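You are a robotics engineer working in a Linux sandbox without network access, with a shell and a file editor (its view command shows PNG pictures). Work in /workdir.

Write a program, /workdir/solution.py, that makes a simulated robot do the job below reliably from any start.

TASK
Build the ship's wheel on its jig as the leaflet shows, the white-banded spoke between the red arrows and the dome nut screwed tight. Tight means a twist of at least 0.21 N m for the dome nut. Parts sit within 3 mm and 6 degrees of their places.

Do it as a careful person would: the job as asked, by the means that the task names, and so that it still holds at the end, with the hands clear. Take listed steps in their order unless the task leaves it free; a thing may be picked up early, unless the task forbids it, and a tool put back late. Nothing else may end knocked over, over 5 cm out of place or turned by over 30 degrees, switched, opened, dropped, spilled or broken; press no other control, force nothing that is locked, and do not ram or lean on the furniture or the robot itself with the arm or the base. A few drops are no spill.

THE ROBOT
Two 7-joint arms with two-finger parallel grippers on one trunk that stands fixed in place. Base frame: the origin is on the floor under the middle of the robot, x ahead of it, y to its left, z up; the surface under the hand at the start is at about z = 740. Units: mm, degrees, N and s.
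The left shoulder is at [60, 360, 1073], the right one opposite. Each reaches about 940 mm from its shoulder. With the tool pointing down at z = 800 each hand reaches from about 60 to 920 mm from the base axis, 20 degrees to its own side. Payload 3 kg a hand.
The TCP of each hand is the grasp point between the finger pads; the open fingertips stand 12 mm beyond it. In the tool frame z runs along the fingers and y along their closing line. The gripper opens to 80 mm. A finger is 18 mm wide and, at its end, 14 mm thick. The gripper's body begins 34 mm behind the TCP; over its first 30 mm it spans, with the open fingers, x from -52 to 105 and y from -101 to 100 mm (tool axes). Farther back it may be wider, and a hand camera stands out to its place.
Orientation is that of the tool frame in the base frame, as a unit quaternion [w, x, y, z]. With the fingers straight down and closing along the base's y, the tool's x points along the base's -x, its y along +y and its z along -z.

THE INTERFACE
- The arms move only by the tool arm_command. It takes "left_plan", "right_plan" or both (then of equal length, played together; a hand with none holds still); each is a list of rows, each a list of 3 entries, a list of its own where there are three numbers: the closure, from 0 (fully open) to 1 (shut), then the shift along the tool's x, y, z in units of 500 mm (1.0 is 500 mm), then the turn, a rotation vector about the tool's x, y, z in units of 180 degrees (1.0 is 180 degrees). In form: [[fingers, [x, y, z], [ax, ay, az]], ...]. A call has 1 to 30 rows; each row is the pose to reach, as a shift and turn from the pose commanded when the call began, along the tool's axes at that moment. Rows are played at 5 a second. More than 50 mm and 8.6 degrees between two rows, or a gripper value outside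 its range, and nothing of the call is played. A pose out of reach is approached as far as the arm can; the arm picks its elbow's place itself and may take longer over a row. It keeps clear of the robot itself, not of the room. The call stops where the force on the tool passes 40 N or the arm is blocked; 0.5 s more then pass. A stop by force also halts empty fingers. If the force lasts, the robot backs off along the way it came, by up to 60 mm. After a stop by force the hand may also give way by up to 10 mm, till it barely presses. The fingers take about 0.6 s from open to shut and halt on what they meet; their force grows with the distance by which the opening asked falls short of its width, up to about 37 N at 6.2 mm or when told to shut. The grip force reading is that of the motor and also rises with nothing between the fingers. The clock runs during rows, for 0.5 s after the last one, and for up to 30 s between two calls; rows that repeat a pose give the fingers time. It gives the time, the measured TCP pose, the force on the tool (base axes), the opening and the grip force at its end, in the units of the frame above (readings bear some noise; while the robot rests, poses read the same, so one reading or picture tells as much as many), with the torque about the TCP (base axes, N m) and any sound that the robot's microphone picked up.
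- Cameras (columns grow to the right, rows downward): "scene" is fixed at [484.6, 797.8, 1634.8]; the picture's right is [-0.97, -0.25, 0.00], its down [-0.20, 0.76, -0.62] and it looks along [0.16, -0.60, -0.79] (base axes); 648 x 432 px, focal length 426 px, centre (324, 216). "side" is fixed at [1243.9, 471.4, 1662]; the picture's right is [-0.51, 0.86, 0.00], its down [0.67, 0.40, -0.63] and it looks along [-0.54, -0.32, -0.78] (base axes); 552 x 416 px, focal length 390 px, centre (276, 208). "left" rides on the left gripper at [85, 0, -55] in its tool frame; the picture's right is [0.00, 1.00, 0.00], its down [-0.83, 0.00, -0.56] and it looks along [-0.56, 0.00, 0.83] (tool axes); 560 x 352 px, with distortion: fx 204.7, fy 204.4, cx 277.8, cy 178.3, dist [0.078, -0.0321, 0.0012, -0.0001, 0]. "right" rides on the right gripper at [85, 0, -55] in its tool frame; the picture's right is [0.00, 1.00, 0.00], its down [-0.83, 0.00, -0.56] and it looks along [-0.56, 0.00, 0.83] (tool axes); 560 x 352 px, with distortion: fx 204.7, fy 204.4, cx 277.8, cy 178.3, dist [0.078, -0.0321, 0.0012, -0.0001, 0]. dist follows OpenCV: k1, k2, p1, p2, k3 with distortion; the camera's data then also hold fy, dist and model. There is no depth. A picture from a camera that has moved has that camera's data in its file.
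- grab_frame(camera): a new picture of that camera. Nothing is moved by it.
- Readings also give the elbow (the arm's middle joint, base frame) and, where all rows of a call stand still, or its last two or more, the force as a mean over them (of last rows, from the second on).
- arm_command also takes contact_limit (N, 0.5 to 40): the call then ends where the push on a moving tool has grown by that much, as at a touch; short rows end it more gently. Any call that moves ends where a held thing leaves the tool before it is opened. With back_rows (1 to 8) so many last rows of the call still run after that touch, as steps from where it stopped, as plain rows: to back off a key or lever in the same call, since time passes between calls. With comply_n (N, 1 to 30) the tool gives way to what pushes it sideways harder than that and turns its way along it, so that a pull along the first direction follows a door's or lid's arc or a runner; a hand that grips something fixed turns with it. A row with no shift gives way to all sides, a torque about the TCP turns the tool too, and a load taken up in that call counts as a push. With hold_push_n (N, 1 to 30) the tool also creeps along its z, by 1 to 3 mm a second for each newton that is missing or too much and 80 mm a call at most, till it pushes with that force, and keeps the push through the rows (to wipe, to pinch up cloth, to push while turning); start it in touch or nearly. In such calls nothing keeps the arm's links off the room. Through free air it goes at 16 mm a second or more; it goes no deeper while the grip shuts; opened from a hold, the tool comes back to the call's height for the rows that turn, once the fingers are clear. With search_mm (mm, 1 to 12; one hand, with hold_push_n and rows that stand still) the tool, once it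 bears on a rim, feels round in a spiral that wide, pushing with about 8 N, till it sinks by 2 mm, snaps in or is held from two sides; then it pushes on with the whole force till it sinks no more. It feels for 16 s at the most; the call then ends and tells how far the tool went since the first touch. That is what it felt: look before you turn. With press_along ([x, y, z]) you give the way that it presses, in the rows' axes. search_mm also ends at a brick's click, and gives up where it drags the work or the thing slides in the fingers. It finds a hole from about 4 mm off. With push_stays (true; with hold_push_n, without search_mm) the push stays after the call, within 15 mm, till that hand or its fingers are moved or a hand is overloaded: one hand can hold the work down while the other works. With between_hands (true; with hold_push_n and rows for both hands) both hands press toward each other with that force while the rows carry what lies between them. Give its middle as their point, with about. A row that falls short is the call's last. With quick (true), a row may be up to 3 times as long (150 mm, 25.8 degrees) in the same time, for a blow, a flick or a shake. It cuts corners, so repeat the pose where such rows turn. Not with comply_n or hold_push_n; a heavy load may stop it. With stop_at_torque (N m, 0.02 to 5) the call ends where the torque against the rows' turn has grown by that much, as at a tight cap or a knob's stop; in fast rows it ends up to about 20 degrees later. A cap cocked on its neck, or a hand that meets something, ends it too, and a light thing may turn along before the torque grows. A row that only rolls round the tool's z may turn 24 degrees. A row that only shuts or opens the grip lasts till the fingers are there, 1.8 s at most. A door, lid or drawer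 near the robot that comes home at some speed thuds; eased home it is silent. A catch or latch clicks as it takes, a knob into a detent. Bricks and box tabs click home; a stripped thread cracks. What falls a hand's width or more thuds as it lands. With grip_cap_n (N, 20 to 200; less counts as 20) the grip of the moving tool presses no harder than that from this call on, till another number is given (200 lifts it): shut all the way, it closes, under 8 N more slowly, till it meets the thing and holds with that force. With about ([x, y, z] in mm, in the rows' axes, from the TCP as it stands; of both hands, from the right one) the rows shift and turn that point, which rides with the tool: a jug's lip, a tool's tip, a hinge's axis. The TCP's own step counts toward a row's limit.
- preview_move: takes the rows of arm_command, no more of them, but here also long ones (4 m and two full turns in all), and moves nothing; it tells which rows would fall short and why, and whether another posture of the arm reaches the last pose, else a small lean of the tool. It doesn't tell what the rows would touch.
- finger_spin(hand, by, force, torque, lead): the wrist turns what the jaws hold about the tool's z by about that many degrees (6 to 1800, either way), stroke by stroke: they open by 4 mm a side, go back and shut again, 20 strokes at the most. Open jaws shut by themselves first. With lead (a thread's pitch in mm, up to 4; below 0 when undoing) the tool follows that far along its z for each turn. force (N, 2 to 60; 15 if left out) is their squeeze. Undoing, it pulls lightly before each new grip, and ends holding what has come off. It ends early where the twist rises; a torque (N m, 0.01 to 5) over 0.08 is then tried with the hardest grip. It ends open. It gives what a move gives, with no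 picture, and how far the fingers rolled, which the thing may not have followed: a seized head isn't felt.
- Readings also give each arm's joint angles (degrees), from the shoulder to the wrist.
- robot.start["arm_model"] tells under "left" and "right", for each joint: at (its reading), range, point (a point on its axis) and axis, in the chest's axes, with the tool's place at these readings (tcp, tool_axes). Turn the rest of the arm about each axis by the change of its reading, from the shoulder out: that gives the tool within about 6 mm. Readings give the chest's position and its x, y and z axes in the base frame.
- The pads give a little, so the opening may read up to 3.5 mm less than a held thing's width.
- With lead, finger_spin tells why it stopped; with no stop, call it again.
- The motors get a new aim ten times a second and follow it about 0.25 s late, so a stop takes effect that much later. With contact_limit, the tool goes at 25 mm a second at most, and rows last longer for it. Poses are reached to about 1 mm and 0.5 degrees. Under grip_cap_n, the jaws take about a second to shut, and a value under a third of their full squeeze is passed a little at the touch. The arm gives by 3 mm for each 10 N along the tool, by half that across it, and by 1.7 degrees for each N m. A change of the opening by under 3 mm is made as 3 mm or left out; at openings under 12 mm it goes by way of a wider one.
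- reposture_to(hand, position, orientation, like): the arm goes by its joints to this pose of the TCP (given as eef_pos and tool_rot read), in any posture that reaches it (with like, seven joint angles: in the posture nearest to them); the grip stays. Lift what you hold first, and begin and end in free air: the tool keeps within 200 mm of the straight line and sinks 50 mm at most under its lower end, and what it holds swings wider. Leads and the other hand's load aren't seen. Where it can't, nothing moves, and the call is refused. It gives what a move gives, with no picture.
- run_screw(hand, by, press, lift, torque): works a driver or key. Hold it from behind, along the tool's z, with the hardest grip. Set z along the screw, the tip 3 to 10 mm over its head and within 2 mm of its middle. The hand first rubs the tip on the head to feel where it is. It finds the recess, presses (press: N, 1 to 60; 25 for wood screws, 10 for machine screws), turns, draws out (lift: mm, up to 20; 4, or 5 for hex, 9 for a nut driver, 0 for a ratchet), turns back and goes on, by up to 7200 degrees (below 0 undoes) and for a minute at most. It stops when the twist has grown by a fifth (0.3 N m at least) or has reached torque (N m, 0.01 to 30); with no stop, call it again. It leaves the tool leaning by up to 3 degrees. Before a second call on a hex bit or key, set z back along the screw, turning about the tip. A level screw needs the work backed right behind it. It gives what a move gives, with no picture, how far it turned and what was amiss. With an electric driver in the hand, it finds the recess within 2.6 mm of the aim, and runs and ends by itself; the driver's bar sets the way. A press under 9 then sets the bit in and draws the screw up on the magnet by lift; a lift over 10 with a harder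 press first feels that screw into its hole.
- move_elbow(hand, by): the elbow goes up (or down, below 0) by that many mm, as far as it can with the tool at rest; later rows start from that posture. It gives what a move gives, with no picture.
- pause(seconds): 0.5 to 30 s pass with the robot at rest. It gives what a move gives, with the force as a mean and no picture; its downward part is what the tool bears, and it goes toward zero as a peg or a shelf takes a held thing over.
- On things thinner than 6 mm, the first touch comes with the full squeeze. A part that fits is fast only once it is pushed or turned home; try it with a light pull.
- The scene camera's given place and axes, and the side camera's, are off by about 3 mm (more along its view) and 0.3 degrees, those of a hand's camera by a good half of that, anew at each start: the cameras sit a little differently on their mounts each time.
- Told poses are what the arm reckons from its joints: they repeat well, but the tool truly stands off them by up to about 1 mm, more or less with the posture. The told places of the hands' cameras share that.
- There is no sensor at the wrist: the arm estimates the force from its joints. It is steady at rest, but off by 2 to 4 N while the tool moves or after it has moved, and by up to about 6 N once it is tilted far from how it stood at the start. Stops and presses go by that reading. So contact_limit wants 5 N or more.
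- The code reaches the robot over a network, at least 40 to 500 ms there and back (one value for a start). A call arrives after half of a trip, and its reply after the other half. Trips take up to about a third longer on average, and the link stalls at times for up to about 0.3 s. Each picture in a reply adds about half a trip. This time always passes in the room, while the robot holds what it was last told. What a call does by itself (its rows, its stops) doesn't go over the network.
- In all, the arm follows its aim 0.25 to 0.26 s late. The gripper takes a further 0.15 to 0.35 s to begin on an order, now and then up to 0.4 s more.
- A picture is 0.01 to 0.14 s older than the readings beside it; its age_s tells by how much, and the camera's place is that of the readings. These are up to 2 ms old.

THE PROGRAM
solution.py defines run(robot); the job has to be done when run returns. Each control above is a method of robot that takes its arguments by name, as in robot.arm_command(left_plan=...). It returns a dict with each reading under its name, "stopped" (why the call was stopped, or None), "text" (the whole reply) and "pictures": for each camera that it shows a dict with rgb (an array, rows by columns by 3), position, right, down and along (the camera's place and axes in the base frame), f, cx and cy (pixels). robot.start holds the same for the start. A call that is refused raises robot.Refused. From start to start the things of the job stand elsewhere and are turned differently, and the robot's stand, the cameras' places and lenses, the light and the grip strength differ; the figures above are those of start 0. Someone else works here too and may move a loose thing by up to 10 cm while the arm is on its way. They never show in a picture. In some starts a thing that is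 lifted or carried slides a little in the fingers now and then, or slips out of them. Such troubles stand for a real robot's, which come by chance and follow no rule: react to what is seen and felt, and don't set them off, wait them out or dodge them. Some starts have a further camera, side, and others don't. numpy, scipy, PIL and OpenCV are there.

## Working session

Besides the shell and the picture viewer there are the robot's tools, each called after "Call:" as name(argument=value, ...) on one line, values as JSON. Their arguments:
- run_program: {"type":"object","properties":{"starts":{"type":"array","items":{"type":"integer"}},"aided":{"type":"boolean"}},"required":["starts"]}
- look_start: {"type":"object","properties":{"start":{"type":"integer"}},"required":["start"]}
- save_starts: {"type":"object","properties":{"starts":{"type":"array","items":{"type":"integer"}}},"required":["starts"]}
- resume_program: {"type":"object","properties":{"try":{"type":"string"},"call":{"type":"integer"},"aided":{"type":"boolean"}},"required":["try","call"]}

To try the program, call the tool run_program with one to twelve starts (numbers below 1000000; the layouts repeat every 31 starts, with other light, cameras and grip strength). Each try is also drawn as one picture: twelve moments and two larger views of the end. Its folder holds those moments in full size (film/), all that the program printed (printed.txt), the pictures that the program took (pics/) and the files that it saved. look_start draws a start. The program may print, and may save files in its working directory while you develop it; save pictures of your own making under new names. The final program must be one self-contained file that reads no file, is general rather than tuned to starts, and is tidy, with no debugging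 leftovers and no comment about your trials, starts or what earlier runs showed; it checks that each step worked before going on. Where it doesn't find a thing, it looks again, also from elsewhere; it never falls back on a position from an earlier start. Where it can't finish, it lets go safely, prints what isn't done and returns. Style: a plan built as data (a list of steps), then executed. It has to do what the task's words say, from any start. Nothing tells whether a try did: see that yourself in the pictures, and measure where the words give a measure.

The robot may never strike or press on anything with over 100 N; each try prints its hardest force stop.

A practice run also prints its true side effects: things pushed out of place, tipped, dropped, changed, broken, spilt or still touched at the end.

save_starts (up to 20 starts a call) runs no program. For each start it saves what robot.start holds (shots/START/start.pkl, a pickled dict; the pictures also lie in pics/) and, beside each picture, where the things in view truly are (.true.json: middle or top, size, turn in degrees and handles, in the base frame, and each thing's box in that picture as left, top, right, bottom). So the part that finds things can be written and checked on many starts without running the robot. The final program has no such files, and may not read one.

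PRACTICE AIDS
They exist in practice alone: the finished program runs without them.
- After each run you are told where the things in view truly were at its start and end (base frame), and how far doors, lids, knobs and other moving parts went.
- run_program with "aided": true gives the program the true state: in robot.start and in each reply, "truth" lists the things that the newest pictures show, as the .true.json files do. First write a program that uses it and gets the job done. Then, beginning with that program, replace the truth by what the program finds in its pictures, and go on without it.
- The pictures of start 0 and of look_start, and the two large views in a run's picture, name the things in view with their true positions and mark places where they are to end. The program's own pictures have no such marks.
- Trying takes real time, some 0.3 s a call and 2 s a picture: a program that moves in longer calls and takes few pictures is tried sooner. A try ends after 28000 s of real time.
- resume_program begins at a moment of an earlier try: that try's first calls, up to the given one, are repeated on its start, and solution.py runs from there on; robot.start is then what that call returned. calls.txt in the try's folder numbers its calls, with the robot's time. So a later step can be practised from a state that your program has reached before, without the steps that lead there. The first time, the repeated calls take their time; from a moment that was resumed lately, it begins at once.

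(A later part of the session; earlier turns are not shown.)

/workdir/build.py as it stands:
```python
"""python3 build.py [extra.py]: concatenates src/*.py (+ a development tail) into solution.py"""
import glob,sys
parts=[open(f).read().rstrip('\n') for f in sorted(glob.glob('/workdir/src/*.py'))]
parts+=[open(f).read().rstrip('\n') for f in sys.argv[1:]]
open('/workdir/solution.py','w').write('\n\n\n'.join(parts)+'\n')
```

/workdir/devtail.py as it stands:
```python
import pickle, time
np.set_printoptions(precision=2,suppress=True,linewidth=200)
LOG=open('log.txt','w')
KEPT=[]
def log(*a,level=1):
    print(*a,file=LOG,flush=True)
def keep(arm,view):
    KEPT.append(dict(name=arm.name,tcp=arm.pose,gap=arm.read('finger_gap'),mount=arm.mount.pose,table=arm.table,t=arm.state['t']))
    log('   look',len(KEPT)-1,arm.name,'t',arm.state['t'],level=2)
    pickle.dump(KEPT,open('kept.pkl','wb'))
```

```bash
cd /workdir; cat src/f_arm.py src/g_ways.py
```

```text
# ---------------------------------------------------------------------------------------------
# The arms

DOWN = frame(pitch=180)
FULL_OPENING = 80.0
CAMERA_PLACE = (85, 0, -54.5)
UPPER_ARM, FOREARM, WRIST_BEHIND, WRIST_ASIDE = 326.6, 392.8, 207.0, 88.0
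STRAIGHT_ELBOW, UPPER_ARM_SET = 26.8, 14.6
TRAVEL_HEIGHT = TABLE_HEIGHT + 140
SWEEP = 140.0   # the room that the gripper's body needs round it as it swings


class Trouble(Exception):
    """An attempt went wrong in a way that another attempt may mend."""


def nearest_along(path, pose):
    """The pose on the straight lines through the path that is nearest to the given one."""
    between = [a @ from_twist(share * to_twist(inverse(a) @ b))
               for a, b in zip(path, path[1:]) for share in np.linspace(0, 1, 11)]
    return min(between, key=lambda other: np.linalg.norm(to_twist(inverse(other) @ pose)))


class Arm:
    def __init__(self, robot, name):
        self.robot, self.name, self.state = robot, name, robot.start
        self.side = 1 if name == "left" else -1
        self.shoulder = np.add(robot.start["chest position"], robot.start["arm_model"][name]["point"][0])
        self.home = frame((400, self.side * 425, TABLE_HEIGHT + 340)) @ DOWN
        self.closure = 0.0
        self.mount = Body(np.eye(4))
        self.table = None        # the table's tint in this hand's camera
        self.leaflet = None
        self.error = np.eye(4)   # from where the arm reckons its tool to be to where it was seen
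        self.aim = self.told     # the pose last commanded, from which rows are counted
        self.part = None         # the part in the fingers
        self.held = None         # its pose in the tool's axes
        self.failures = []       # poses that the arm did not get to

    def read(self, name):
        return self.state[f"{self.name}_{name}"]

    @property
    def told(self):
        pose = frame(self.read("eef_pos"))
        pose[:3, :3] = Rotation.from_quat(np.roll(self.read("tool_rot"), -1)).as_matrix()
        return pose

    @property
    def pose(self):
        return self.error @ self.told

    def bearing(self, place):
        return heading(place[:2] - self.shoulder[:2])

    def posture(self, pose):
        """Joint angles that reach the pose with the whole arm in one plane, elbow up."""
        (x, y, z), way = pose[:3, :3].T, pose[:3, 3] - self.shoulder
        out = unit(way - (way @ z) * z)
        ahead, up = way @ out - WRIST_ASIDE, WRIST_BEHIND - way @ z
        span = min(max(math.hypot(ahead, up), 100), UPPER_ARM + FOREARM)
        bend = math.acos(min((span ** 2 - UPPER_ARM ** 2 - FOREARM ** 2) / (2 * UPPER_ARM * FOREARM), 1))
        rise = math.atan2(up, ahead) + math.atan2(FOREARM * math.sin(bend), UPPER_ARM + FOREARM * math.cos(bend))
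        upper, elbow = 90 - UPPER_ARM_SET - math.degrees(rise), STRAIGHT_ELBOW + math.degrees(bend)
        roll = self.side * math.degrees(math.atan2(-out @ y, -out @ x))
        return np.array([-self.side * heading(way), upper - math.degrees(math.asin(out[2])),
                         0, elbow, 0, 180 - upper - elbow, wrap(roll + 45) - 45])

    def strain(self, pose):
        """Above zero where the pose is too far away, below zero where it is too near."""
        joints = self.posture(pose)
        return max(39 - joints[3], 0) - max(joints[3] - 168, 7 - joints[5], 0)

    def within_reach(self, pose):
        """The pose, moved level toward or away from the shoulder as far as need be."""
        out = unit((pose[:3, 3] - self.shoulder) * (1, 1, 0))
        for _ in range(80):
            strain = self.strain(pose)
            if not strain:
                break
            pose = shifted(pose, -4 * np.sign(strain) * out)
        return pose

    def in_free_air(self, pose):
        """The pose, lifted to the travel height and drawn back from the leaflet as far as need be."""
        pose = shifted(pose, (0, 0, max(TRAVEL_HEIGHT - pose[2, 3], 0)))
        if self.leaflet:
            ahead, _, up = carry(inverse(self.leaflet.pose) @ pose, (0, 0, -40))
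            pose = shifted(pose, -max(ahead + SWEEP - up * LEAFLET_LEAN, 0) * self.leaflet.pose[:3, 0])
        return self.within_reach(pose)

    def command(self, rows, **options):
        plan = [[self.closure, (row[:3] / 500).tolist(), (row[3:] / 180).tolist()] for row in rows]
        self.state = self.robot.arm_command(**{f"{self.name}_plan": plan}, **options)
        log("   cmd", self.name, len(rows), options, self.state["stopped"], level=2)
        return self.state["stopped"]

    def follow(self, poses, stride=45.0, **options):
        """Pass through the poses in straight lines. Returns why the arm stopped, if it did."""
        path = [self.aim]
        for pose in poses:
            start, twist = path[-1], to_twist(inverse(self.error @ path[-1]) @ pose)
            count = math.ceil(max(np.linalg.norm(twist[:3]) / stride, np.linalg.norm(twist[3:]) / 8, 0.1))
            path += [start @ from_twist(twist * (k + 1) / count) for k in range(count)]
        path.append(path[-1])
        for first in range(1, len(path), 30):
            rows = path[first:first + 30]
            stopped = self.command([to_twist(inverse(self.aim) @ pose) for pose in rows], **options)
            if not stopped:
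                self.aim = rows[-1]
            else:
                self.aim = nearest_along([self.aim] + rows, self.told) if "row's line" in stopped else self.told
            if self.part and ("left the tool" in (stopped or "") or self.read("finger_gap") < 6):
                raise Trouble(f"the {self.part.kind.name} slipped out of the fingers")
            if stopped:
                return stopped
        return None

    def go(self, *poses, **options):
        """Follow poses through free air."""
        stopped = self.follow(poses, **options)
        lag = to_twist(inverse(self.aim) @ self.told)
        if np.linalg.norm(lag[:3]) > 2.2 or np.linalg.norm(lag[3:]) > 1:
            log("   lag", lag)
            self.aim = self.told
            stopped = stopped or self.follow(poses[-1:], **options)
        if stopped or np.linalg.norm(self.pose[:3, 3] - poses[-1][:3, 3]) > 6:
            self.fail(poses[-1], stopped or "out of reach")

    def fail(self, pose, why):
        self.failures.append(pose)
        raise Trouble(f"the {self.name} arm fell short: {why}")

    def withdraw(self):
        """Straight up, then back into free air."""
        up = self.within_reach(shifted(self.pose, (0, 0, max(TRAVEL_HEIGHT - self.pose[2, 3], 0))))
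        if np.linalg.norm((self.in_free_air(up) - self.pose)[:3, 3]) > 10:
            self.go(up, self.in_free_air(up))

    def travel(self, pose):
        """Take the empty hand to the pose from above, in a fresh posture."""
        self.withdraw()
        above = self.in_free_air(pose)
        turn = np.roll(Rotation.from_matrix(above[:3, :3]).as_quat(), 1)
        self.error = np.eye(4)
        try:
            self.state = self.robot.reposture_to(hand=self.name, position=above[:3, 3].tolist(),
                                                 orientation=turn.tolist(), like=self.posture(above).tolist())
        except self.robot.Refused as refusal:
            self.fail(pose, refusal)
        log("   swing", self.name, to_twist(inverse(above) @ self.pose), self.posture(above).round(), np.round(self.read("joint angles")), self.state["stopped"], level=2)
        self.aim = self.told if self.state["stopped"] else above
        if self.state["stopped"]:
            self.fail(pose, self.state["stopped"])
        if np.linalg.norm(above - pose) > 1:
            self.go(pose)

    def open_to(self, opening):
        """Returns the opening that the fingers reach."""
        self.closure = 1 - min(opening / FULL_OPENING, 1)
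        self.command([np.zeros(6)] * 3)
        return self.read("finger_gap")

    def feel(self):
        """Press the held part down lightly and feel round in a spiral, till it sinks over its post."""
        self.command([np.zeros(6)] * 2, hold_push_n=8, search_mm=3, press_along=(-self.told[2, :3]).tolist())
        log("  feel", [l for l in self.state["text"].split("\n") if l.startswith(("the ", "stopped"))])
        self.aim = self.told

    def spin(self, by, torque):
        """Screw the nut between the fingers down. Returns whether it stood the torque."""
        self.state = self.robot.finger_spin(hand=self.name, by=by, force=20, torque=torque, lead=THREAD_PITCH)
        log(" spin", [l for l in self.state["text"].split("\n") if not l.startswith(("left_", "right_", "chest"))], self.pose[:3, 3], self.read("finger_gap"))
        self.aim = self.told
        return "rose to the torque" in (self.state["stopped"] or "")

    def look(self):
        self.error = np.eye(4)
        picture = self.robot.grab_frame(camera=self.name)["pictures"][self.name]
        view = View({**picture, "position": carry(self.pose, CAMERA_PLACE)}, self.mount, self.table)
        view.blockers = [Body(self.pose, shape=finger_shape(self.read("finger_gap")))]
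        keep(self, view)
        return view
# ---------------------------------------------------------------------------------------------
# Choosing grips and ways

SPARE_OPENING = 7.0
TOPPLING = 60   # a segment on its side is set down at this tilt and then pushed over
PITCHES = (0, 8, 14, 20, 26, 31, 36, 41, -8, -14, -20)


@dataclass(frozen=True, eq=False)
class Grip:
    pose: np.ndarray   # of the tool, in the part's axes
    width: float
    cost: float = 0.0


@dataclass
class Way:
    """An arm takes a part with a grip and puts it at `goal`: its seat, or a place on the table."""
    cost: float
    arm: Arm = None
    grip: Grip = None
    goal: np.ndarray = None
    final: bool = False


@lru_cache(maxsize=None)
def open_gripper(width):
    return gripper_points(width + SPARE_OPENING)


@lru_cache(maxsize=None)
def seating_grips(kind):
    """Grips with the fingertips just clear of what lies under them, the handiest first."""
    tips = open_gripper(kind.width)[open_gripper(kind.width)[:, 2] > 0]
    grips = []
    for aim, pitch in product(kind.aims, (0,) if kind is NUT else PITCHES):
        lean = DOWN @ frame(pitch=pitch)
        pose = aim @ shifted(lean, (*-4 * lean[:2, 2], kind.ledge + 3 - carry(lean, tips)[:, 2].min()))
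        blind = kind in SPOKES and pose[0, 0] > 0   # the camera sees the tenon only from its own side
        grips.append(Grip(pose, kind.width, max(0.5 * pitch, -pitch) + 0.4 * apart(aim, DOWN) + 6 * blind))
    return sorted(grips, key=lambda grip: grip.cost)


@lru_cache(maxsize=None)
def moving_grips(kind):
    """Grips from all sides, for only moving a part."""
    return [Grip(hold.pose @ frame(pitch=pitch) @ frame((0, 0, depth - 12), turn), hold.width,
                 hold.cost + max(hold.depths) - depth)
            for hold in kind.holds for pitch, turn, depth in product(hold.pitches, (0, 180), hold.depths)]


def clearance(points, things):
    return min([thing.shape.distance(carry(inverse(thing.pose), points)) for thing in things] + [20.0])


def lean_of(tool):
    return 180 - tilt_of(tool)


def lifted(tool, by):
    """The tool's pose, moved up as straight as may be with something between its fingers."""
    closing = tool[:3, 1]
    return shifted(tool, by * unit((0, 0, 1) - closing[2] * closing))


def effort(arm, tool, lift=45.0):
    """How awkward it is to come down to the tool's pose; infinite where the arm cannot."""
    from_other_hand = np.linalg.norm(tool[:2, 3] - arm.home[:2, 3] * (1, -1))
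    elbow, wrist, roll = arm.posture(tool)[[3, 5, 6]]
    if from_other_hand < 250 or abs(roll + 45) > 176 or arm.strain(tool) or arm.strain(shifted(tool, (0, 0, lift))):
        return math.inf
    failures = sum(apart(tool, pose) < 30 and np.trace(tool[:3, :3].T @ pose[:3, :3]) > 2.85 for pose in arm.failures)
    return (0.6 * max(64 - elbow, elbow - 156, 0) + 0.3 * max(16 - wrist, 0) + 0.2 * max(340 - from_other_hand, 0)
            + 0.01 * abs(roll + 45) + 0.6 * max(abs(roll + 45) - 150, 0) + 30 * failures)


def crowding(pose, grip, things):
    """How near the open gripper comes to the things when a part is at the pose; infinite where
    it would land on one."""
    points = carry(pose @ grip.pose, open_gripper(grip.width))
    gap = points[:, 2].min() - TABLE_HEIGHT + 1
    gap = min(gap, clearance(points, things)) if gap > 1 else -1
    return 6 * max(3 - gap, 0) if gap > -0.5 else math.inf


def alike(kind, pose):
    """The poses in which a part sits just as it does in this one."""
    return [pose @ turn for turn in turns(0, int(kind.period) or 30)]


def direct_way(arms, part, seat, things):
    """The easiest way to take a part straight to its seat."""
    kind, best, goals = part.kind, Way(math.inf), alike(part.kind, seat)
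    for grip, arm in product(seating_grips(kind), arms):
        if grip.cost >= best.cost or tilt_of(part.pose) > 25:
            break
        tool = part.pose @ grip.pose
        cost = grip.cost + effort(arm, tool)
        if cost >= best.cost:
            continue
        roll = arm.posture(tool)[6]
        costs = [effort(arm, goal @ grip.pose, kind.stages[0][0] + 10)
                 + 0.02 * abs(arm.posture(goal @ grip.pose)[6] - roll) for goal in goals]
        cost, goal = cost + min(costs), goals[int(np.argmin(costs))]
        if cost < best.cost:
            cost += crowding(part.pose, grip, things) + crowding(goal, grip, things)
        if cost < best.cost:
            best = Way(cost, arm, grip, goal, final=True)
    return best


def laid_down(part, grip):
    """How a part is let go over the table's origin with this grip: low, and level enough to fall
    flat, or else on its side or tilted as it is. Returns the cost and that pose."""
    corners = np.concatenate(corners_of(part.shape, np.eye(4)))
    choices = [(math.inf, None)]
    for tilt in (*range(0, 37, 6), TOPPLING if part.kind is SEGMENT else 36, 84, 180):
        pose = levelled(shifted(part.pose, -part.pose[:3, 3]), 1 - min(tilt / (tilt_of(part.pose) + 1e-6), 1))
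        bottom = carry(pose, corners)[:, 2].min()
        fall = max(bottom + 1.5 - carry(pose @ grip.pose, open_gripper(grip.width))[:, 2].min(), 0)
        if fall < 7 and lean_of(pose @ grip.pose) < 55:
            choices.append((0.02 * tilt ** 2 + 2 * fall + 0.2 * lean_of(pose @ grip.pose),
                            shifted(pose, (0, 0, TABLE_HEIGHT + fall - bottom))))
    return min(choices, key=lambda choice: choice[0])


def ways_to_take(arm, part, things):
    """The best few ways for an arm to take a part and lay it flat; the place is still open."""
    tools = [(grip, part.pose @ grip.pose) for grip in moving_grips(part.kind)]
    ways = [Way(grip.cost + 0.3 * lean_of(tool) + effort(arm, tool), arm, grip)
            for grip, tool in tools if lean_of(tool) < 55]
    best = []
    for way in sorted(ways, key=lambda way: way.cost):
        if way.cost == math.inf or len(best) == 3 and way.cost > best[-1].cost:
            break
        way.cost += crowding(part.pose, way.grip, [part, *things])
        if way.cost < math.inf:
            cost, way.goal = laid_down(part, way.grip)
            way.cost += cost
        if way.cost < math.inf:
            best = sorted(best + [way], key=lambda other: other.cost)[:3]
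    return best


def way_aside(take, part, scene, placer=None, seat=None):
    """The easiest way on from a take to a free place on the table, if need be one from which the
    arm `placer` can take the part to its seat."""
    things = scene.things(part)
    best, tried, relief = Way(math.inf), 0, Relief(things, 16)
    spots = np.array([spot for spot in product(range(200, 1000, 20), range(-700, 700, 20))
                      if scene.depth_in_area(spot) > 15], float)
    spans = np.array([np.linalg.norm(spots - arm.shoulder[:2], axis=1) for arm in (take.arm, placer or take.arm)])
    ways = np.linalg.norm(spots - part.pose[:2, 3], axis=1)
    detours = 0.05 * np.maximum(np.abs(spans - 560) - 150, 0).sum(0) + 0.005 * ways
    on_side = tilt_of(take.goal) > 45   # then it needs room to be turned flat, its top away from the shoulder
    if on_side:
        detours += 0.1 * np.abs(spans[0] - 560) + 15 * (ways < 100) + 15 * (Relief(things, 90).under(spots) > TABLE_HEIGHT)
    for index, turn in product(np.argsort(detours), turns(0, 30)):
        if take.cost + detours[index] > best.cost or tried > (30 if best.arm else 150):
            break
        pose = shifted(turn @ take.goal, (*spots[index], 0))
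        points = carry(pose, core_points(part.shape))
        if relief.under(points).max() > TABLE_HEIGHT or scene.from_middle(points).min() < WHEEL_RADIUS + 15:
            continue
        cost = take.cost + detours[index] + effort(take.arm, pose @ take.grip.pose) + 0.02 * abs(wrap(yaw_of(turn)))
        cost += 0.1 * on_side * abs(wrap(heading(pose[:2, 2]) - take.arm.bearing(pose[:3, 3])))
        if cost < best.cost:
            tried += 1
            cost += crowding(pose, take.grip, things)
        if cost < best.cost and placer:
            flat = frame((*pose[:2, 3], TABLE_HEIGHT + part.kind.rest), yaw_of(levelled(pose)))
            cost += direct_way([placer], Part(part.kind, flat), seat, things).cost
        if cost < best.cost:
            best = Way(cost, take.arm, take.grip, pose)
    return best


def carrying_path(arm, goal, scene):
    """Tool poses that take the held part over the goal: low, and as little over other things as may be."""
    start, to_tool = arm.pose @ arm.held, inverse(arm.held)
    first, last = arm.pose, goal @ to_tool
    wrist = arm.read("joint angles")[6]
    wrist += wrap(arm.posture(first)[6] - wrist)
    swing = arm.bearing(goal[:3, 3]) - arm.bearing(start[:3, 3])
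    roll = arm.side * (arm.posture(last)[6] - wrist)
    roll += wrap(yaw_of(last) - yaw_of(first) - swing - roll)
    tip = to_twist(inverse(start) @ frame(yaw=-roll - swing) @ goal) * (0, 0, 0, 1, 1, 1)
    way = (goal - start)[:3, 3] * (1, 1, 0)
    part_points = carry(arm.held, arm.part.shape.points[::5])
    points = np.r_[part_points, open_gripper(arm.part.kind.width)[::2]]
    relief, best = Relief(scene.things(), 6), (math.inf, None)
    for bow in (0, 45, -45, 90, -90, 140, -140):
        length = math.hypot(np.linalg.norm(way), 2.2 * bow)
        count = math.ceil(max(length / 24, abs(roll + swing) / 6, np.linalg.norm(tip) / 4, 1))
        tools, heights, cost = [], [], 0.0
        for share in np.linspace(0, 1, count + 1):
            place = start[:3, 3] + share * way + bow * math.sin(math.pi * share) * np.cross(unit(way), (0, 0, 1))
            yaw = share * roll + arm.bearing(place) - arm.bearing(start[:3, 3])
            pose = frame(place, yaw) @ shifted(start, -start[:3, 3]) @ from_twist(share * tip)
            tools.append(arm.within_reach(shifted(pose @ to_tool, (0, 0, TRAVEL_HEIGHT - 70 - place[2]))))
            places = carry(tools[-1], points)
            floors = relief.under(places)
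            heights.append(tools[-1][2, 3] + (np.maximum(floors + 12, TABLE_HEIGHT + 31) - places[:, 2]).max())
            cost += 1 + 5 * (floors[:len(part_points)] > TABLE_HEIGHT + JIG_THICKNESS + 1).mean()
            cost += 0.3 * max(25 - scene.depth_in_area(place), 0)
        heights = maximum_filter1d(heights, 3)
        heights = np.minimum(np.maximum.accumulate(heights), np.maximum.accumulate(heights[::-1])[::-1])
        cost += (heights - TABLE_HEIGHT - 45).sum() / 15
        if cost < best[0]:
            best = cost, [arm.within_reach(shifted(tool, (0, 0, height - tool[2, 3])))
                          for tool, height in zip(tools, heights)]
    path = best[1]
    up = arm.within_reach(shifted(first, (0, 0, max(path[0][2, 3] - first[2, 3], 0))))
    return [up] + path[1:]
```

```bash
cd /workdir; cat src/h_scene.py
```

```text
# ---------------------------------------------------------------------------------------------
# The plan

@dataclass(frozen=True, eq=False)
class Step:
    action: str          # "seat", "start", "tighten" or "check"
    kind: Kind = None
    angle: float = 0.0   # of its seat, anticlockwise from the red arrows

    def __str__(self):
        place = f" at {self.angle:g} degrees" if self.kind and self.kind.stuff == "wood" else ""
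        return f"{self.action} the {self.kind.name if self.kind else 'wheel'}{place}"


PLAN = [
    Step("seat", HUB),
    Step("seat", KING, 0),
    *(Step("seat", SPOKE, angle) for angle in (90, 180, 270)),
    *(Step("seat", SPOKE, angle) for angle in (45, 135, 225, 315)),
    *(Step("seat", SEGMENT, angle) for angle in (22.5, 112.5, 202.5, 292.5)),
    *(Step("seat", SEGMENT, angle) for angle in (67.5, 157.5, 247.5, 337.5)),
    Step("check"),
    Step("seat", CAP),
    Step("start", NUT),
    Step("tighten", NUT),
    Step("check"),
]


# ---------------------------------------------------------------------------------------------
# What is known of the table

SURVEY_HEIGHT = TABLE_HEIGHT + 220
SEAT_HEIGHTS = {HUB: 0.0, CAP: 16.5, NUT: 40.0}
THREAD_LEFT = 5.5   # by which the nut may stand over its seat once it is started

# Views over the table, as (x, y, turn) from the middle of the jig
SURVEY = {"left": [(-60, 400, -100), (-130, 310, 0), (70, 310, 0)],
          "right": [(70, -260, 0), (-130, -220, 0), (-80, -430, 100), (60, -450, 0)]}

# Where a lost part is looked for, from where it was last
SEARCH = [(0, 0), (30, -30), (0, 170), (0, -170), (-150, 85), (-150, -85), (150, 85), (150, -85)]


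def nearest_alike(kind, seat, pose):
    """The seat, turned as near to the pose as makes no difference to the part."""
    turn = yaw_of(pose) - yaw_of(seat)
    return seat @ frame(yaw=turn - (wrap(turn, kind.period) if kind.period else 0))


def settled(kind, pose):
    """A measured pose, exactly flat if the part lies so. Wood is the same either way up: its top is
    the face that points up or else away from the robot."""
    if kind.stuff == "wood" and pose[2, 2] + 0.2 * pose[0, 2] < 0:
        pose = pose @ frame(roll=180)
    points = core_points(kind.shape)
    for floor in (TABLE_HEIGHT, TABLE_HEIGHT + JIG_THICKNESS):
        flat = frame((*pose[:2, 3], floor + kind.rest), yaw_of(pose))
        if np.linalg.norm(carry(flat, points) - carry(pose, points), axis=1).max() < 2.5:
            return flat
    return pose


class Scene:
    def __init__(self, robot):
        self.robot = robot
        self.arms = [Arm(robot, "left"), Arm(robot, "right")]
        self.jig = self.leaflet = None
        self.area = None    # an outline that is known to lie on the table
        self.loose = []     # parts that lie about, where their poses tell
        self.lost = []      # parts that are no longer where their poses tell
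        self.seated = {}    # parts by the step that placed them
        self.surveys = 0

    def things(self, but=None):
        return [thing for thing in (self.jig, self.leaflet, *self.seated.values(), *self.loose)
                if thing and thing is not but]

    def depth_in_area(self, place):
        return cv2.pointPolygonTest(self.area, (float(place[0]), float(place[1])), True)

    def from_middle(self, points):
        return np.linalg.norm(points[..., :2] - self.jig.pose[:2, 3], axis=-1)

    def lose(self, part):
        self.loose = [other for other in self.loose if other is not part]
        self.seated = {step: other for step, other in self.seated.items() if other is not part}
        self.lost.append(part)

    # Looking

    def use(self, arm):
        """Only one arm is over the table at a time."""
        for other in self.arms:
            if other is not arm and np.linalg.norm((other.pose - other.home)[:3, 3]) > 20:
                other.travel(other.home)

    def view_from(self, arm, place, yaw):
        self.use(arm)
        arm.travel(arm.in_free_air(frame(place, yaw) @ DOWN))
        return arm.look()

    def views_round(self, place):
        """Views of a place from three sides, by the nearer arm."""
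        arm = min(self.arms, key=lambda arm: np.linalg.norm(place - arm.shoulder[:2]))
        return [self.align(self.view_from(arm, (*place, TRAVEL_HEIGHT), arm.bearing(place) + arm.side * roll))
                for roll in (75, -45, -165)]

    def align(self, view, others=()):
        """Correct the camera's place by the jig, if the view shows that well."""
        view.told.sigma[:] = (0.7, 0.7, 0.7, 0.1, 0.1, 0.1)
        share = fit([view], [self.jig], [*self.things(self.jig), *others], (2, *FINE))[0]
        view.told.sigma[:] = 0
        view.told.twist *= share > 0.4
        log("  sight", round(share, 2), view.told.twist)
        return view

    def sight(self, arm, others=()):
        """A picture at the jig, by which the arm's reckoning is corrected."""
        view = self.align(arm.look(), others)
        arm.error = view.told.pose @ inverse(view.told.prior)
        return view

    def locate_jig(self):
        fixed = [View(self.robot.grab_frame(camera="scene")["pictures"]["scene"])]
        for arm, place in zip(self.arms * 2, ((450, 100), (450, -100), (450, 300), (450, -300))):
            view = self.view_from(arm, (*place, TABLE_HEIGHT + 280), 0)
            jig = find_jig([view], (200, -600), (1050, 700)) or find_jig([view] + fixed, (200, -600), (1050, 700))
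            if jig:
                self.jig = Body(frame((*jig.pose[:2, 3], TABLE_HEIGHT + JIG_THICKNESS), yaw_of(jig.pose)), shape=JIG)
                return view
        raise Trouble("the jig was not found")

    def calibrate(self, arm):
        """Four views round the jig tell how the hand's camera sits on its mount."""
        views = [self.view_from(arm, (*self.jig.pose[:2, 3], TRAVEL_HEIGHT), arm.side * yaw)
                 for yaw in (45, -45, -135, -205)]
        arm.mount.sigma[:] = (2, 2, 2, 0.3, 0.3, 0.3)
        jig = Body(self.jig.pose, (3, 3, 0, 0, 0, 1), JIG)
        share = fit(views, [jig])[0]
        arm.mount.sigma[:] = 0
        log("calibrated", arm.name, to_twist(jig.pose), arm.mount.twist, share)
        if share < 0.5:
            raise Trouble("the jig could not be measured")
        self.jig = Body(jig.pose, shape=JIG)
        return views

    def overview(self, arm):
        """Views of the arm's side of the table, from somewhat other places each time."""
        x, y = self.jig.pose[:2, 3] + ((0, 0), (-50, 50), (-20, -40))[self.surveys % 3]
        return [self.view_from(arm, (x + dx, y + dy, SURVEY_HEIGHT), yaw) for dx, dy, yaw in SURVEY[arm.name]]

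    def survey(self):
        """Find the jig and all that lies round it."""
        first, views = self.locate_jig(), []
        for arm in self.arms:
            own = self.calibrate(arm) + self.overview(arm)
            arm.table = table_tint(own)
            for view in own:
                view.table = arm.table
            views += own
        self.take_stock([first] + views)

    def survey_again(self):
        """Look over the whole table anew; what is not on it is then looked for on the jig."""
        self.take_stock([view for arm in self.arms for view in self.overview(arm)]
                        + self.views_round(self.jig.pose[:2, 3]))
        self.lost += [Part(kind, self.jig.pose) for kind in self.missing().elements()]

    def missing(self):
        return (Counter(step.kind for step in PLAN if step.action in ("seat", "start"))
                - Counter(part.kind for part in (*self.seated.values(), *self.loose)))

    def take_stock(self, views):
        """Replace what is known of the loose parts by what the views show."""
        self.surveys += 1
        self.leaflet = self.leaflet or find_leaflet(views, self.jig)
        for arm in self.arms:
            arm.leaflet = self.leaflet
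        middle, self.loose = self.jig.pose[:2, 3], []
        standing = Relief(self.things(), 1)
        for part in find_parts(views, middle + (-290, -660), middle + (340, 620)):
            if part.kind in self.missing() and standing.under(part.pose[:3, 3]) == TABLE_HEIGHT:
                self.loose.append(part)
        places = [thing.pose[:2, 3] for thing in self.things()] + ([] if self.area is None else list(self.area[:, 0]))
        self.area = cv2.convexHull(np.float32(places))
        log("stock", [(p.kind.name[:3], *p.pose[:2, 3].round().astype(int).tolist()) for p in self.loose], "missing", {k.name: n for k, n in self.missing().items()})

    def find_lost(self):
        """Look for each lost part, first where it was last and then round about."""
        while self.lost:
            part = self.lost[0]
            likely = [part.pose]
            if part.kind in SEAT_HEIGHTS:
                likely += [self.jig.pose @ frame((0, 0, SEAT_HEIGHTS[part.kind] + up)) @ twin
                           for up in (0, 5, 10) for twin in part.kind.twins]
            for offset in SEARCH:
                place = part.pose[:2, 3] + offset
                if any(offset) and self.depth_in_area(place) < -90:
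                    continue
                views = self.views_round(place)
                pose, score = find_fallen(views, part.kind, place, self.things(), likely)
                log(" search", part.kind.name, place, None if pose is None else to_twist(settled(part.kind, pose)), round(score, 2))
                if score > 0.55:
                    part.pose = settled(part.kind, square_up(views, pose) if part.kind is HUB else pose)
                    self.loose.append(part)
                    self.recheck(views)
                    break
            self.lost.remove(part)

    def recheck(self, views):
        """Measure the known parts that the views show well, in case they were moved."""
        steps = {part: step for step, part in self.seated.items()}
        for part in self.loose + list(steps):
            others, core = self.things(part), carry(part.pose, core_points(part.shape))
            near = [view for view in views
                    if apart(view.pose, part.pose) < 230 and view.shows(core, others).mean() > 0.5]
            if len(near) < 2:
                continue
            pose, score = measure(near, part.kind, part.pose, (3, 3, 3, 4, 4, 4), others)
            log("   recheck", part.kind.name, steps[part].angle if part in steps else "loose", self.misfit(steps[part], pose) if part in steps else to_twist(inverse(part.pose) @ pose), round(score, 2))
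            if score < 0.3 or part in steps and score > 0.55 and not self.in_place(steps[part], pose):
                log("MOVED", part.kind.name)
                self.lose(part)
            elif score > 0.55 and part not in steps:
                part.pose = settled(part.kind, pose)

    def refresh(self, view, part, others=()):
        """Measure a seated part again."""
        play = (0.15, 0.15, 0, 0, 0, 0.7) if part.kind is HUB else (0.5, 0.5, 0, 0, 0, 0.4)
        pose, score = measure([view], part.kind, part.pose, play, [*self.things(part), *others], FINE)
        log("   refresh", part.kind.name, to_twist(inverse(part.pose) @ pose)[[0, 1, 5]], round(score, 2))
        if score > 0.6:
            part.pose = pose

    # Seats

    def neighbours(self, step):
        """The seated parts that decide where this one has to go."""
        if step.kind is SEGMENT:
            return [part for turn in (-22.5, 22.5) for other, part in self.seated.items()
                    if other.kind in SPOKES and abs(wrap(other.angle - step.angle - turn)) < 1]
        return [part for other, part in self.seated.items() if other.kind is HUB and step.kind in SPOKES]

    def nominal_seat(self, step):
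        if step.kind in SEAT_HEIGHTS:
            return self.jig.pose @ frame((0, 0, SEAT_HEIGHTS[step.kind]))
        return self.jig.pose @ on_rim(step.angle) @ frame((0, 0, step.kind.rest))

    def seat(self, step):
        """The seat as the parts round it really lie."""
        seat, near = self.nominal_seat(step), self.neighbours(step)
        if step.kind in SPOKES and near:
            hub = near[0].pose
            slot = hub @ frame(yaw=45 * round((yaw_of(seat) - yaw_of(hub)) / 45))
            inner, outer = carry(slot, (31, 0, 0))[:2], carry(seat, (21, 0, 0))[:2]
            return frame((*(outer - 21.3 * unit(outer - inner)), seat[2, 3]), heading(outer - inner))
        if len(near) == 2:
            first, second = (part.pose[:2, 3] for part in near)
            chord = frame((*(first + second) / 2, seat[2, 3]), heading(second - first) - 90)
            return chord @ frame((RIM_RADIUS * (1 - math.cos(math.radians(22.5))), 0, 0))
        return seat

    def misfit(self, step, pose):
        return to_twist(inverse(nearest_alike(step.kind, self.nominal_seat(step), pose)) @ pose)

    def in_place(self, step, pose):
        misfit = self.misfit(step, pose)
        if step.action == "start":
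            misfit[2] = max(misfit[2] - THREAD_LEFT, 0)
        return np.linalg.norm(misfit[:3]) < 3 and np.linalg.norm(misfit[3:]) < 5.5
```

```bash
cd /workdir; cat src/i_job.py
```

```text
# ---------------------------------------------------------------------------------------------
# Carrying out the plan

ATTEMPTS = 20
LOOK_HEIGHT = 65.0
TOUCH = 6.0
TWIST = 0.3
SHOVE_HEIGHT = 34.0

# Ways in which a part may have slid in the fingers, in the tool's axes
SLIDES = [frame((0, 0, 7)), frame((7, 0, 0)), frame((-7, 0, 0)), frame(pitch=9), frame(pitch=-9)]


class Job(Scene):
    def __init__(self, robot):
        super().__init__(robot)
        self.passed = set()   # steps done that place no part

    def undone(self):
        return [step for step in PLAN if step not in self.seated and step not in self.passed]

    def build(self):
        attempts = Counter()
        while self.undone():
            step = self.undone()[0]
            attempts[step] += 1
            if attempts[step] > ATTEMPTS:
                return
            log("STEP", step)
            try:
                self.free_hands()
                if self.area is None:
                    self.survey()
                self.find_lost()
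                if step is self.undone()[0]:
                    self.attempt(step)
            except (Trouble, self.robot.Refused) as trouble:
                log("TROUBLE", trouble)
                print(f"{step}: {trouble}")

    def finish(self):
        for _ in range(4):
            try:
                self.free_hands()
                self.use(None)
                return
            except (Trouble, self.robot.Refused) as trouble:
                log("TROUBLE", trouble)
                print(f"clearing the hands: {trouble}")

    def attempt(self, step):
        {"seat": self.fit_part, "start": self.fit_part, "tighten": self.tighten, "check": self.check}[step.action](step)

    def check(self, step):
        self.recheck(self.views_round(self.jig.pose[:2, 3]))
        if not self.lost:
            self.passed.add(step)

    def fit_part(self, step):
        """Take a part to its seat, or do what has to come first: clear the seat, or lay the part better."""
        part = self.choose(step)
        if self.in_place(step, part.pose):
            return self.accept(step, part)
        if step.kind in (HUB, *SPOKES) and any(other.kind is CAP for other in self.seated):
            raise Trouble("its seat lies under the cap")
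        hindrance = self.in_the_way(step, part)
        way = self.take(hindrance) if hindrance else self.take(part, self.seat(step))
        if not way.final:
            return
        arm = way.arm
        self.insert(step, way)
        if step.action == "start":
            arm.spin(720, TWIST)
        self.let_go(arm)
        self.confirm(step, part, arm)
        self.accept(step, part)

    def tighten(self, step):
        """Run the nut down till it stands the twist twice in a row, and see that it is down."""
        nut = next(part for part in self.seated.values() if part.kind is NUT)
        way = direct_way(self.arms, nut, nut.pose, self.things(nut))
        if way.cost == math.inf:
            self.lose(nut)
            raise Trouble("there is no way to the dome nut")
        self.inspect(nut, way)
        self.reach(nut, way)
        firm = any(way.arm.spin(1800, TWIST) and way.arm.spin(90, TWIST) for _ in range(3))
        nut.pose = nearest_alike(NUT, self.seat(step), way.arm.pose @ inverse(way.grip.pose))
        self.confirm(step, nut, way.arm)
        if not firm:
            raise Trouble("the dome nut does not get tight")
        self.passed.add(step)

    # Choosing

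    def choose(self, step):
        """The loose part that suits this step best, with an eye on the steps to come."""
        parts = [part for part in self.loose if part.kind is step.kind]
        if not parts:
            self.survey_again()
            raise Trouble(f"no {step.kind.name} was in sight")
        strays = [part for part in parts if part.pose[2, 3] > TABLE_HEIGHT + part.kind.rest + 3
                  or apart(part.pose, self.jig.pose) < JIG_RADIUS + 20]
        parts = strays or parts
        steps = [other for other in self.undone() if other.kind is step.kind][:len(parts)]
        costs = [[direct_way(self.arms, part, self.seat(other), self.things(part) if other is step else []).cost
                  for part in parts] for other in steps]
        return parts[linear_sum_assignment(np.minimum(costs, 80))[1][0]]

    def in_the_way(self, step, part):
        """Another loose part that lies on the jig or where this one has to go, if there is one."""
        room = Relief([self.jig, Part(step.kind, self.seat(step))], 4)
        return next((other for other in self.loose if other is not part
                     and room.under(carry(other.pose, core_points(other.shape))).max() > TABLE_HEIGHT), None)

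    def way_for(self, part, seat, arms):
        """Straight to the seat if that can be done, else by way of a better place on the table.
        With no seat, just to a free place."""
        things, way, placers = self.things(part), Way(math.inf), [None]
        if seat is not None:
            way = direct_way(arms, part, seat, things)
            placers = [arm for arm in self.arms if way.cost > 70 and any(
                effort(arm, goal @ grip.pose) < math.inf
                for goal, grip in product(alike(part.kind, seat), seating_grips(part.kind)))]
        ways = [way_aside(take, part, self, placer, seat)
                for placer in placers for arm in arms for take in ways_to_take(arm, part, things)]
        way = min([way] + ways, key=lambda other: other.cost + 40 * (not other.final))
        log(" way", None) if way.arm is None else log(" way", way.arm.name, round(way.cost), "final" if way.final else ("relay", way.goal[:2, 3].round(), round(tilt_of(way.goal)), to_twist(way.grip.pose).round(), way.grip.width), part.pose[:2, 3], "lean", round(lean_of(part.pose @ way.grip.pose)), way.arm.posture(part.pose @ way.grip.pose).round()[[3, 5, 6]], way.arm.posture(way.goal @ way.grip.pose).round()[[3, 5, 6]])
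        return way

    # Taking and laying down

    def take(self, part, seat=None):
        """Pick the part up; unless it can then go straight to the seat, lay it down at a better place."""
        way = self.way_for(part, seat, self.arms)
        if way.arm:
            self.inspect(part, way)
            way = self.way_for(part, seat, [way.arm])
        if way.arm:
            self.pick(part, way)
            if not way.final:
                self.lay_down(way.arm, way.goal)
        elif part.kind is NUT and apart(part.pose, self.jig.pose) < RIM_RADIUS:
            self.dig_out(part)
        else:
            self.lose(part)
            raise Trouble(f"there is no way to take the {part.kind.name}")
        return way

    def dig_out(self, nut):
        """One move toward freeing a nut that lies between two spokes, where the fingers have no room:
        push it away from the rim, take the segment out, push it out through the gap."""
        step = min((step for step in PLAN if step.kind is SEGMENT), key=lambda step: apart(self.seat(step), nut.pose))
        outward = self.jig.pose @ frame(yaw=step.angle)
        if step not in self.seated:
            self.shove(nut, carry(outward, (RIM_RADIUS + 8, 0, 0)))
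        elif apart(nut.pose, self.jig.pose) > 70:
            self.shove(nut, carry(outward, (62, 0, 0)))
        else:
            self.loose.append(self.seated.pop(step))
            self.take(self.loose[-1])

    def shove(self, part, target):
        """Push a part that lies on the jig to the target, with the fingertips just over the wheel."""
        middle = carry(part.pose, part.shape.middle)[:2]
        ahead, height = unit(target[:2] - middle), self.jig.pose[2, 3] + SHOVE_HEIGHT
        strokes = [(arm, [frame((*place, height), heading(ahead) + turn) @ DOWN
                          for place in (middle - 28 * ahead, target[:2] - 20 * ahead)])
                   for arm in self.arms for turn in (0, 180)]
        arm, (first, last) = min(strokes, key=lambda stroke: sum(effort(stroke[0], tool) for tool in stroke[1]))
        self.lose(part)
        self.use(arm)
        arm.travel(arm.within_reach(lifted(first, LOOK_HEIGHT)))
        self.sight(arm, [part])
        arm.open_to(8)
        arm.go(lifted(first, 30))
        if not arm.follow([first], stride=3, contact_limit=TOUCH):
            arm.follow([last], stride=3, contact_limit=TOUCH)
        log(" shove", part.pose[:3, 3], target, bool(arm.state["stopped"]), to_twist(inverse(last) @ arm.pose), arm.read("force"))
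        part.pose = shifted(part.pose, (arm.pose - first)[:3, 3] * (1, 1, 0))
        self.back_off(arm)

    def inspect(self, part, way):
        """Measure the part from just above."""
        arm = way.arm
        self.use(arm)
        arm.travel(arm.within_reach(lifted(part.pose @ way.grip.pose, LOOK_HEIGHT)))
        view = arm.look()
        pose, score = measure([view], part.kind, part.pose, (3, 3, 0.7, 0, 0, 4), self.things(part))
        log(" inspect", to_twist(inverse(part.pose) @ pose), round(score, 2))
        if score < 0.5:
            self.lose(part)
            raise Trouble(f"the {part.kind.name} is no longer where it was")
        part.pose = square_up([view], pose) if part.kind is HUB else pose

    def reach(self, part, way):
        """Bring the open fingers down round the part."""
        arm, tool = way.arm, part.pose @ way.grip.pose
        above = arm.within_reach(lifted(tool, LOOK_HEIGHT))
        if np.linalg.norm(to_twist(inverse(arm.pose) @ tool)[3:]) > 25:
            arm.travel(above)
        arm.open_to(way.grip.width + SPARE_OPENING)
        arm.go(above, lifted(tool, 32))
        stopped = arm.follow([tool], stride=5, contact_limit=10)
        log(" down", stopped, to_twist(inverse(tool) @ arm.pose), arm.read("force"), arm.read("finger_gap"))
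        if stopped:
            self.miss(part, way)

    def pick(self, part, way):
        arm = way.arm
        self.reach(part, way)
        if abs(arm.open_to(0) - way.grip.width) > 4.5:
            self.miss(part, way)
        log(" gap", arm.read("finger_gap"), arm.read("grip_force"))
        self.loose.remove(part)
        arm.part, arm.held = part, inverse(way.grip.pose)

    def miss(self, part, way):
        way.arm.failures.append(part.pose @ way.grip.pose)
        self.lose(part)
        raise Trouble(f"the fingers did not get hold of the {part.kind.name}")

    def bring(self, arm, goal):
        path = carrying_path(arm, goal, self)
        log(" path", len(path), [round(pose[2, 3]) for pose in path[::3]])
        arm.go(*path)
        log(" brought", np.round(arm.read("joint angles")), arm.read("finger_gap"))

    def lower(self, arm, pose, stride=1.3):
        """Lower the held part to the pose. Returns how far above it the part was stopped."""
        arm.follow([pose @ inverse(arm.held)], stride=stride, contact_limit=TOUCH)
        log("  lower", "STOP" if arm.state["stopped"] else "", to_twist(inverse(pose) @ arm.pose @ arm.held), arm.read("force"))
        return (arm.pose @ arm.held - pose)[2, 3]

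    def let_go(self, arm):
        """Count the held part as lying where it is now."""
        part, arm.part = arm.part, None
        part.pose = arm.pose @ arm.held
        self.loose.append(part)
        return part

    def back_off(self, arm):
        """Open the fingers just enough, take them up, and then open them wide."""
        if arm.closure == 1 and arm.read("finger_gap") > 6:
            arm.open_to(arm.read("finger_gap") + SPARE_OPENING)
        arm.go(arm.within_reach(lifted(arm.pose, 30)), arm.within_reach(lifted(arm.pose, LOOK_HEIGHT)))
        arm.open_to(FULL_OPENING)

    def lay_down(self, arm, goal):
        self.bring(arm, goal)
        self.lower(arm, shifted(goal, (0, 0, -0.5)), stride=3)
        part = self.let_go(arm)
        self.lose(part)
        if part.kind is SEGMENT and 45 < tilt_of(goal) < TOPPLING + 5:
            arm.open_to(arm.read("finger_gap") + SPARE_OPENING)
            arm.follow([shifted(arm.pose, -35 * unit(goal[:3, 2] * (1, 1, 0)))], stride=4, contact_limit=TOUCH)
        self.back_off(arm)

    def free_hands(self):
        """After an attempt that went wrong: lay down what is still held, and get clear."""
        for arm in self.arms:
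            if arm.part and arm.open_to(0) < 6:
                log("DROPPED", arm.part.kind.name, to_twist(arm.pose @ arm.held), "jig", to_twist(inverse(self.jig.pose) @ arm.pose @ arm.held)[:3])
                self.lose(self.let_go(arm))
            if arm.part:
                part, grip = arm.part, Grip(inverse(arm.held), arm.read("finger_gap"))
                part.pose = arm.pose @ arm.held
                laid = laid_down(part, grip)[1]
                way = Way(math.inf) if laid is None else way_aside(Way(0, arm, grip, laid), part, self)
                self.lay_down(arm, way.goal if way.arm else shifted(part.pose, (0, 0, TABLE_HEIGHT - part.pose[2, 3])))
            if arm.closure > 0:
                self.back_off(arm)

    # Seating

    def measure_held(self, arm, near):
        """Measure how the part sits in the fingers, and the seated parts just before the camera."""
        part, kind = arm.part, arm.part.kind
        part.pose = arm.pose @ arm.held
        view = self.sight(arm, [part])
        tries = []
        for slide in [np.eye(4)] + SLIDES:
            tries.append(measure([view], kind, arm.pose @ slide @ arm.held, (2, 2, 2, 3, 3, 3), self.things()))
            if tries[0][1] > 0.78:
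                break
        part.pose, score = best_of(tries)
        log("  held", to_twist(inverse(arm.pose @ arm.held) @ part.pose), round(score, 2), [round(t[1], 2) for t in tries[:-1]], "slid" if np.linalg.norm(to_twist(inverse(arm.pose @ arm.held) @ part.pose)) > 3.5 else "")
        if score < 0.5:
            raise Trouble(f"the {kind.name} cannot be made out in the fingers")
        arm.held = inverse(arm.pose) @ part.pose
        for other in near:
            if apart(other.pose, view.pose) < 70:
                self.refresh(view, other, [part])

    def enter(self, step, arm, high, low):
        """Line the held part up over its seat at the height `high` and lower it to `low`."""
        for x, y, turn in step.kind.nudges:
            self.measure_held(arm, self.neighbours(step))
            goal = nearest_alike(step.kind, self.seat(step), arm.part.pose) @ frame((x, y, 0), turn)
            arm.go(*(shifted(goal, (0, 0, up)) @ inverse(arm.held) for up in ((arm.part.pose - goal)[2, 3], high)))
            short = self.lower(arm, shifted(goal, (0, 0, low)))
            if short > 2.5 and step.kind.stuff == "brass":
                arm.feel()
                short = (arm.pose @ arm.held - goal)[2, 3] - low
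                log("  FELT", round(short, 1))
            if short < 2.5:
                return
            log("  BLOCKED")
            arm.go(shifted(arm.pose, (0, 0, (goal - arm.pose @ arm.held)[2, 3] + high + 2)))
        raise Trouble(f"the {step.kind.name} does not go in")

    def insert(self, step, way):
        self.bring(way.arm, way.goal)
        for high, low in step.kind.stages:
            self.enter(step, way.arm, high, low)

    def confirm(self, step, part, arm):
        """Back off and look at the part from above; it has to be seen in its place."""
        self.back_off(arm)
        near = self.neighbours(step)
        middle = np.mean([thing.pose[:2, 3] for thing in (part, *near)], axis=0)
        arm.go(arm.within_reach(shifted(arm.pose, (*middle - part.pose[:2, 3], 0))))
        view = self.sight(arm)
        part.pose, score = measure([view], part.kind, part.pose, (1.5, 1.5, 2, 2, 2, 2), self.things(part))
        log(" confirm", self.misfit(step, part.pose), round(score, 2))
        if score < 0.5 or not self.in_place(step, part.pose):
            self.lose(part)
            raise Trouble(f"the {part.kind.name} is not seen in its place")
        part.pose = self.levelled_in(step, part.pose)
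        for other in [part] + near if part.kind.period else []:
            self.refresh(view, other)
        log(" nominal", self.misfit(step, part.pose)[[0, 1, 5]])

    def levelled_in(self, step, pose):
        """A measured pose, made level and as high as its seat; the nut's height is as measured."""
        return frame((*pose[:2, 3], (pose if step.kind is NUT else self.nominal_seat(step))[2, 3]), yaw_of(pose))

    def accept(self, step, part):
        part.pose = self.levelled_in(step, part.pose)
        self.loose.remove(part)
        self.seated[step] = part


def run(robot):
    job = Job(robot)
    job.build()
    job.finish()
    for step in job.undone():
        print(f"not done: {step}")
    log("END", [str(step) for step in job.undone()])
```

```bash
cd /workdir; sed -e 's/%JIG%/(635,70)/' -e 's/%N%/19/' -e 's/%LOST%/[(NUT,(540,-159))]/' -e 's/%STOP%/0/' t_resume.py > /tmp/t.py; python3 build.py devtail.py /tmp/t.py; ls runs | tail -20; cat R; cat L
```

```text
026_start86
026_start89
027_start100
027_start102
027_start104
027_start121
027_start122
027_start93
027_start94
027_start96
027_start98
027_start99
028_start12
028_start16
028_start17
028_start18
028_start20
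028_start21
029_start20
030_start18
#!/usr/bin/env python3
import sys,glob,re
for r in sys.argv[1:]:
  for d in sorted(glob.glob(f'/workdir/runs/{r}*')):
    out=[];same=None
    for l in open(d+'/log.txt'):
        l=re.sub(r' +',' ',l.strip());n=[float(x) for x in re.findall(r'-?\d+\.?\d*',l)];t=None
        if l.startswith('STEP'):
            t=re.sub(r'STEP (seat|start) the |white-banded | degrees|STEP | the wheel| the dome nut','',l).replace('spoke at ','s').replace('segment at ','g').replace('dome ','')
            if t==same: t='+'
            else: same=t;t='|'+t
        elif l.startswith('TROUBLE'):
            t=None if 'forced' in l else re.sub(r'TROUBLE (the )?','!',l)[:46]
            if t and 'slipped' in t: t='!SLIP'
        elif l.startswith('DROPPED'): t='drop(r%d,z%d)'%((n[6]**2+n[7]**2)**.5,n[8])
        elif l.startswith('search'):
            if 'None' in l: t='?none'
            else:
                import numpy as np
                from scipy.spatial.transform import Rotation as Ro
                R=Ro.from_rotvec(n[5:8],degrees=True).as_matrix()
                t='?%s(%d,%d,%d t%d %.2f)'%(l.split()[1][:3],*n[2:5],np.degrees(np.arccos(np.clip(R[2,2],-1,1))),n[8])
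        elif l.startswith('way') and 'relay' in l:
            t='relay%s%d'%(l.split()[1][0],n[0])
            if out and out[-1].startswith('relay'): out.pop()
        elif l.startswith('BLOCKED'): t='B'
        elif l.startswith('FELT'): t='F%.1f'%n[0]
        elif l.endswith('slid'): t='slid'
        elif l.startswith(('MOVED','END','lag')): t=l[:70]
        elif l.startswith('stock') and 'missing {}' not in l: t=l[l.index('missing'):]
        if t: out.append(t)
    s=' '.join(out)
    s=re.sub(r'(\|[\w.]+ )(?=\|)','',s)
    print('==',d.split('/')[-1],s[:2600])
#!/bin/bash
# L run [from-pattern]
sed -n "/${2:-^stock}/,\$p" runs/$1*/log.txt | grep -v -E "^ *(cmd|swing|look)" | cut -c1-${3:-190}
```

Call:
resume_program(try="028_start20", call=563)

```text
start 20: the program ran to its end; ended at 1737 s after 116 calls; force stops 0; side effects: none; picture: runs/031_start20/film.png
truly, at the start (base frame, mm): wheel hub middle [723.0, -161.0, 758.0], turned 178.0 degrees; wheel spoke middle [677.0, 370.0, 751.0], turned 91.0 degrees; rim segment middle [448.0, -139.0, 750.0], turned 2.0 degrees; wheel spoke middle [541.0, 380.0, 751.0], turned -90.0 degrees; rim segment middle [563.0, -442.0, 750.0], turned 67.0 degrees; king spoke middle [589.0, 414.0, 751.0], turned 90.0 degrees; rim segment middle [452.0, -426.0, 750.0], turned 15.0 degrees; wheel spoke middle [825.0, 341.0, 751.0], turned -103.0 degrees; rim segment middle [471.0, -272.0, 750.0], turned -104.0 degrees; wheel spoke middle [445.0, 363.0, 751.0], turned -85.0 degrees; rim segment middle [822.0, -55.0, 750.0], turned -180.0 degrees; wheel spoke middle [635.0, 374.0, 751.0], turned -89.0 degrees; rim segment middle [571.0, -294.0, 750.0], turned 30.0 degrees; wheel spoke middle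 [749.0, 351.0, 751.0], turned -94.0 degrees; rim segment middle [606.0, -175.0, 750.0], turned -153.0 degrees; wheel spoke middle [497.0, 430.0, 751.0], turned 86.0 degrees
truly, at the end (base frame, mm): wheel hub middle [635.0, 70.0, 770.0], turned -180.0 degrees; wheel spoke middle [562.0, 143.0, 763.0], turned 135.0 degrees; rim segment middle [743.0, 115.0, 762.0], turned 22.0 degrees; wheel spoke middle [709.0, 143.0, 763.0], turned 45.0 degrees; rim segment middle [527.0, 25.0, 762.0], turned -158.0 degrees; king spoke middle [739.0, 70.0, 763.0], turned 0.0 degrees; rim segment middle [591.0, -39.0, 762.0], turned -111.0 degrees; wheel spoke middle [532.0, 69.0, 763.0], turned 180.0 degrees; rim segment middle [680.0, -38.0, 762.0], turned -67.0 degrees; wheel spoke middle [636.0, -34.0, 763.0], turned -90.0 degrees; rim segment middle [744.0, 26.0, 762.0], turned -23.0 degrees; wheel spoke middle [707.0, -3.0, 763.0], turned -45.0 degrees; rim segment middle [591.0, 178.0, 762.0], turned 112.0 degrees; wheel spoke middle [561.0, -3.0, 763.0], turned -135.0 degrees; rim segment middle [681.0, 179.0, 762.0], turned 67.0 degrees; wheel spoke middle [636.0, 174.0, 763.0], turned 90.0 degrees
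```

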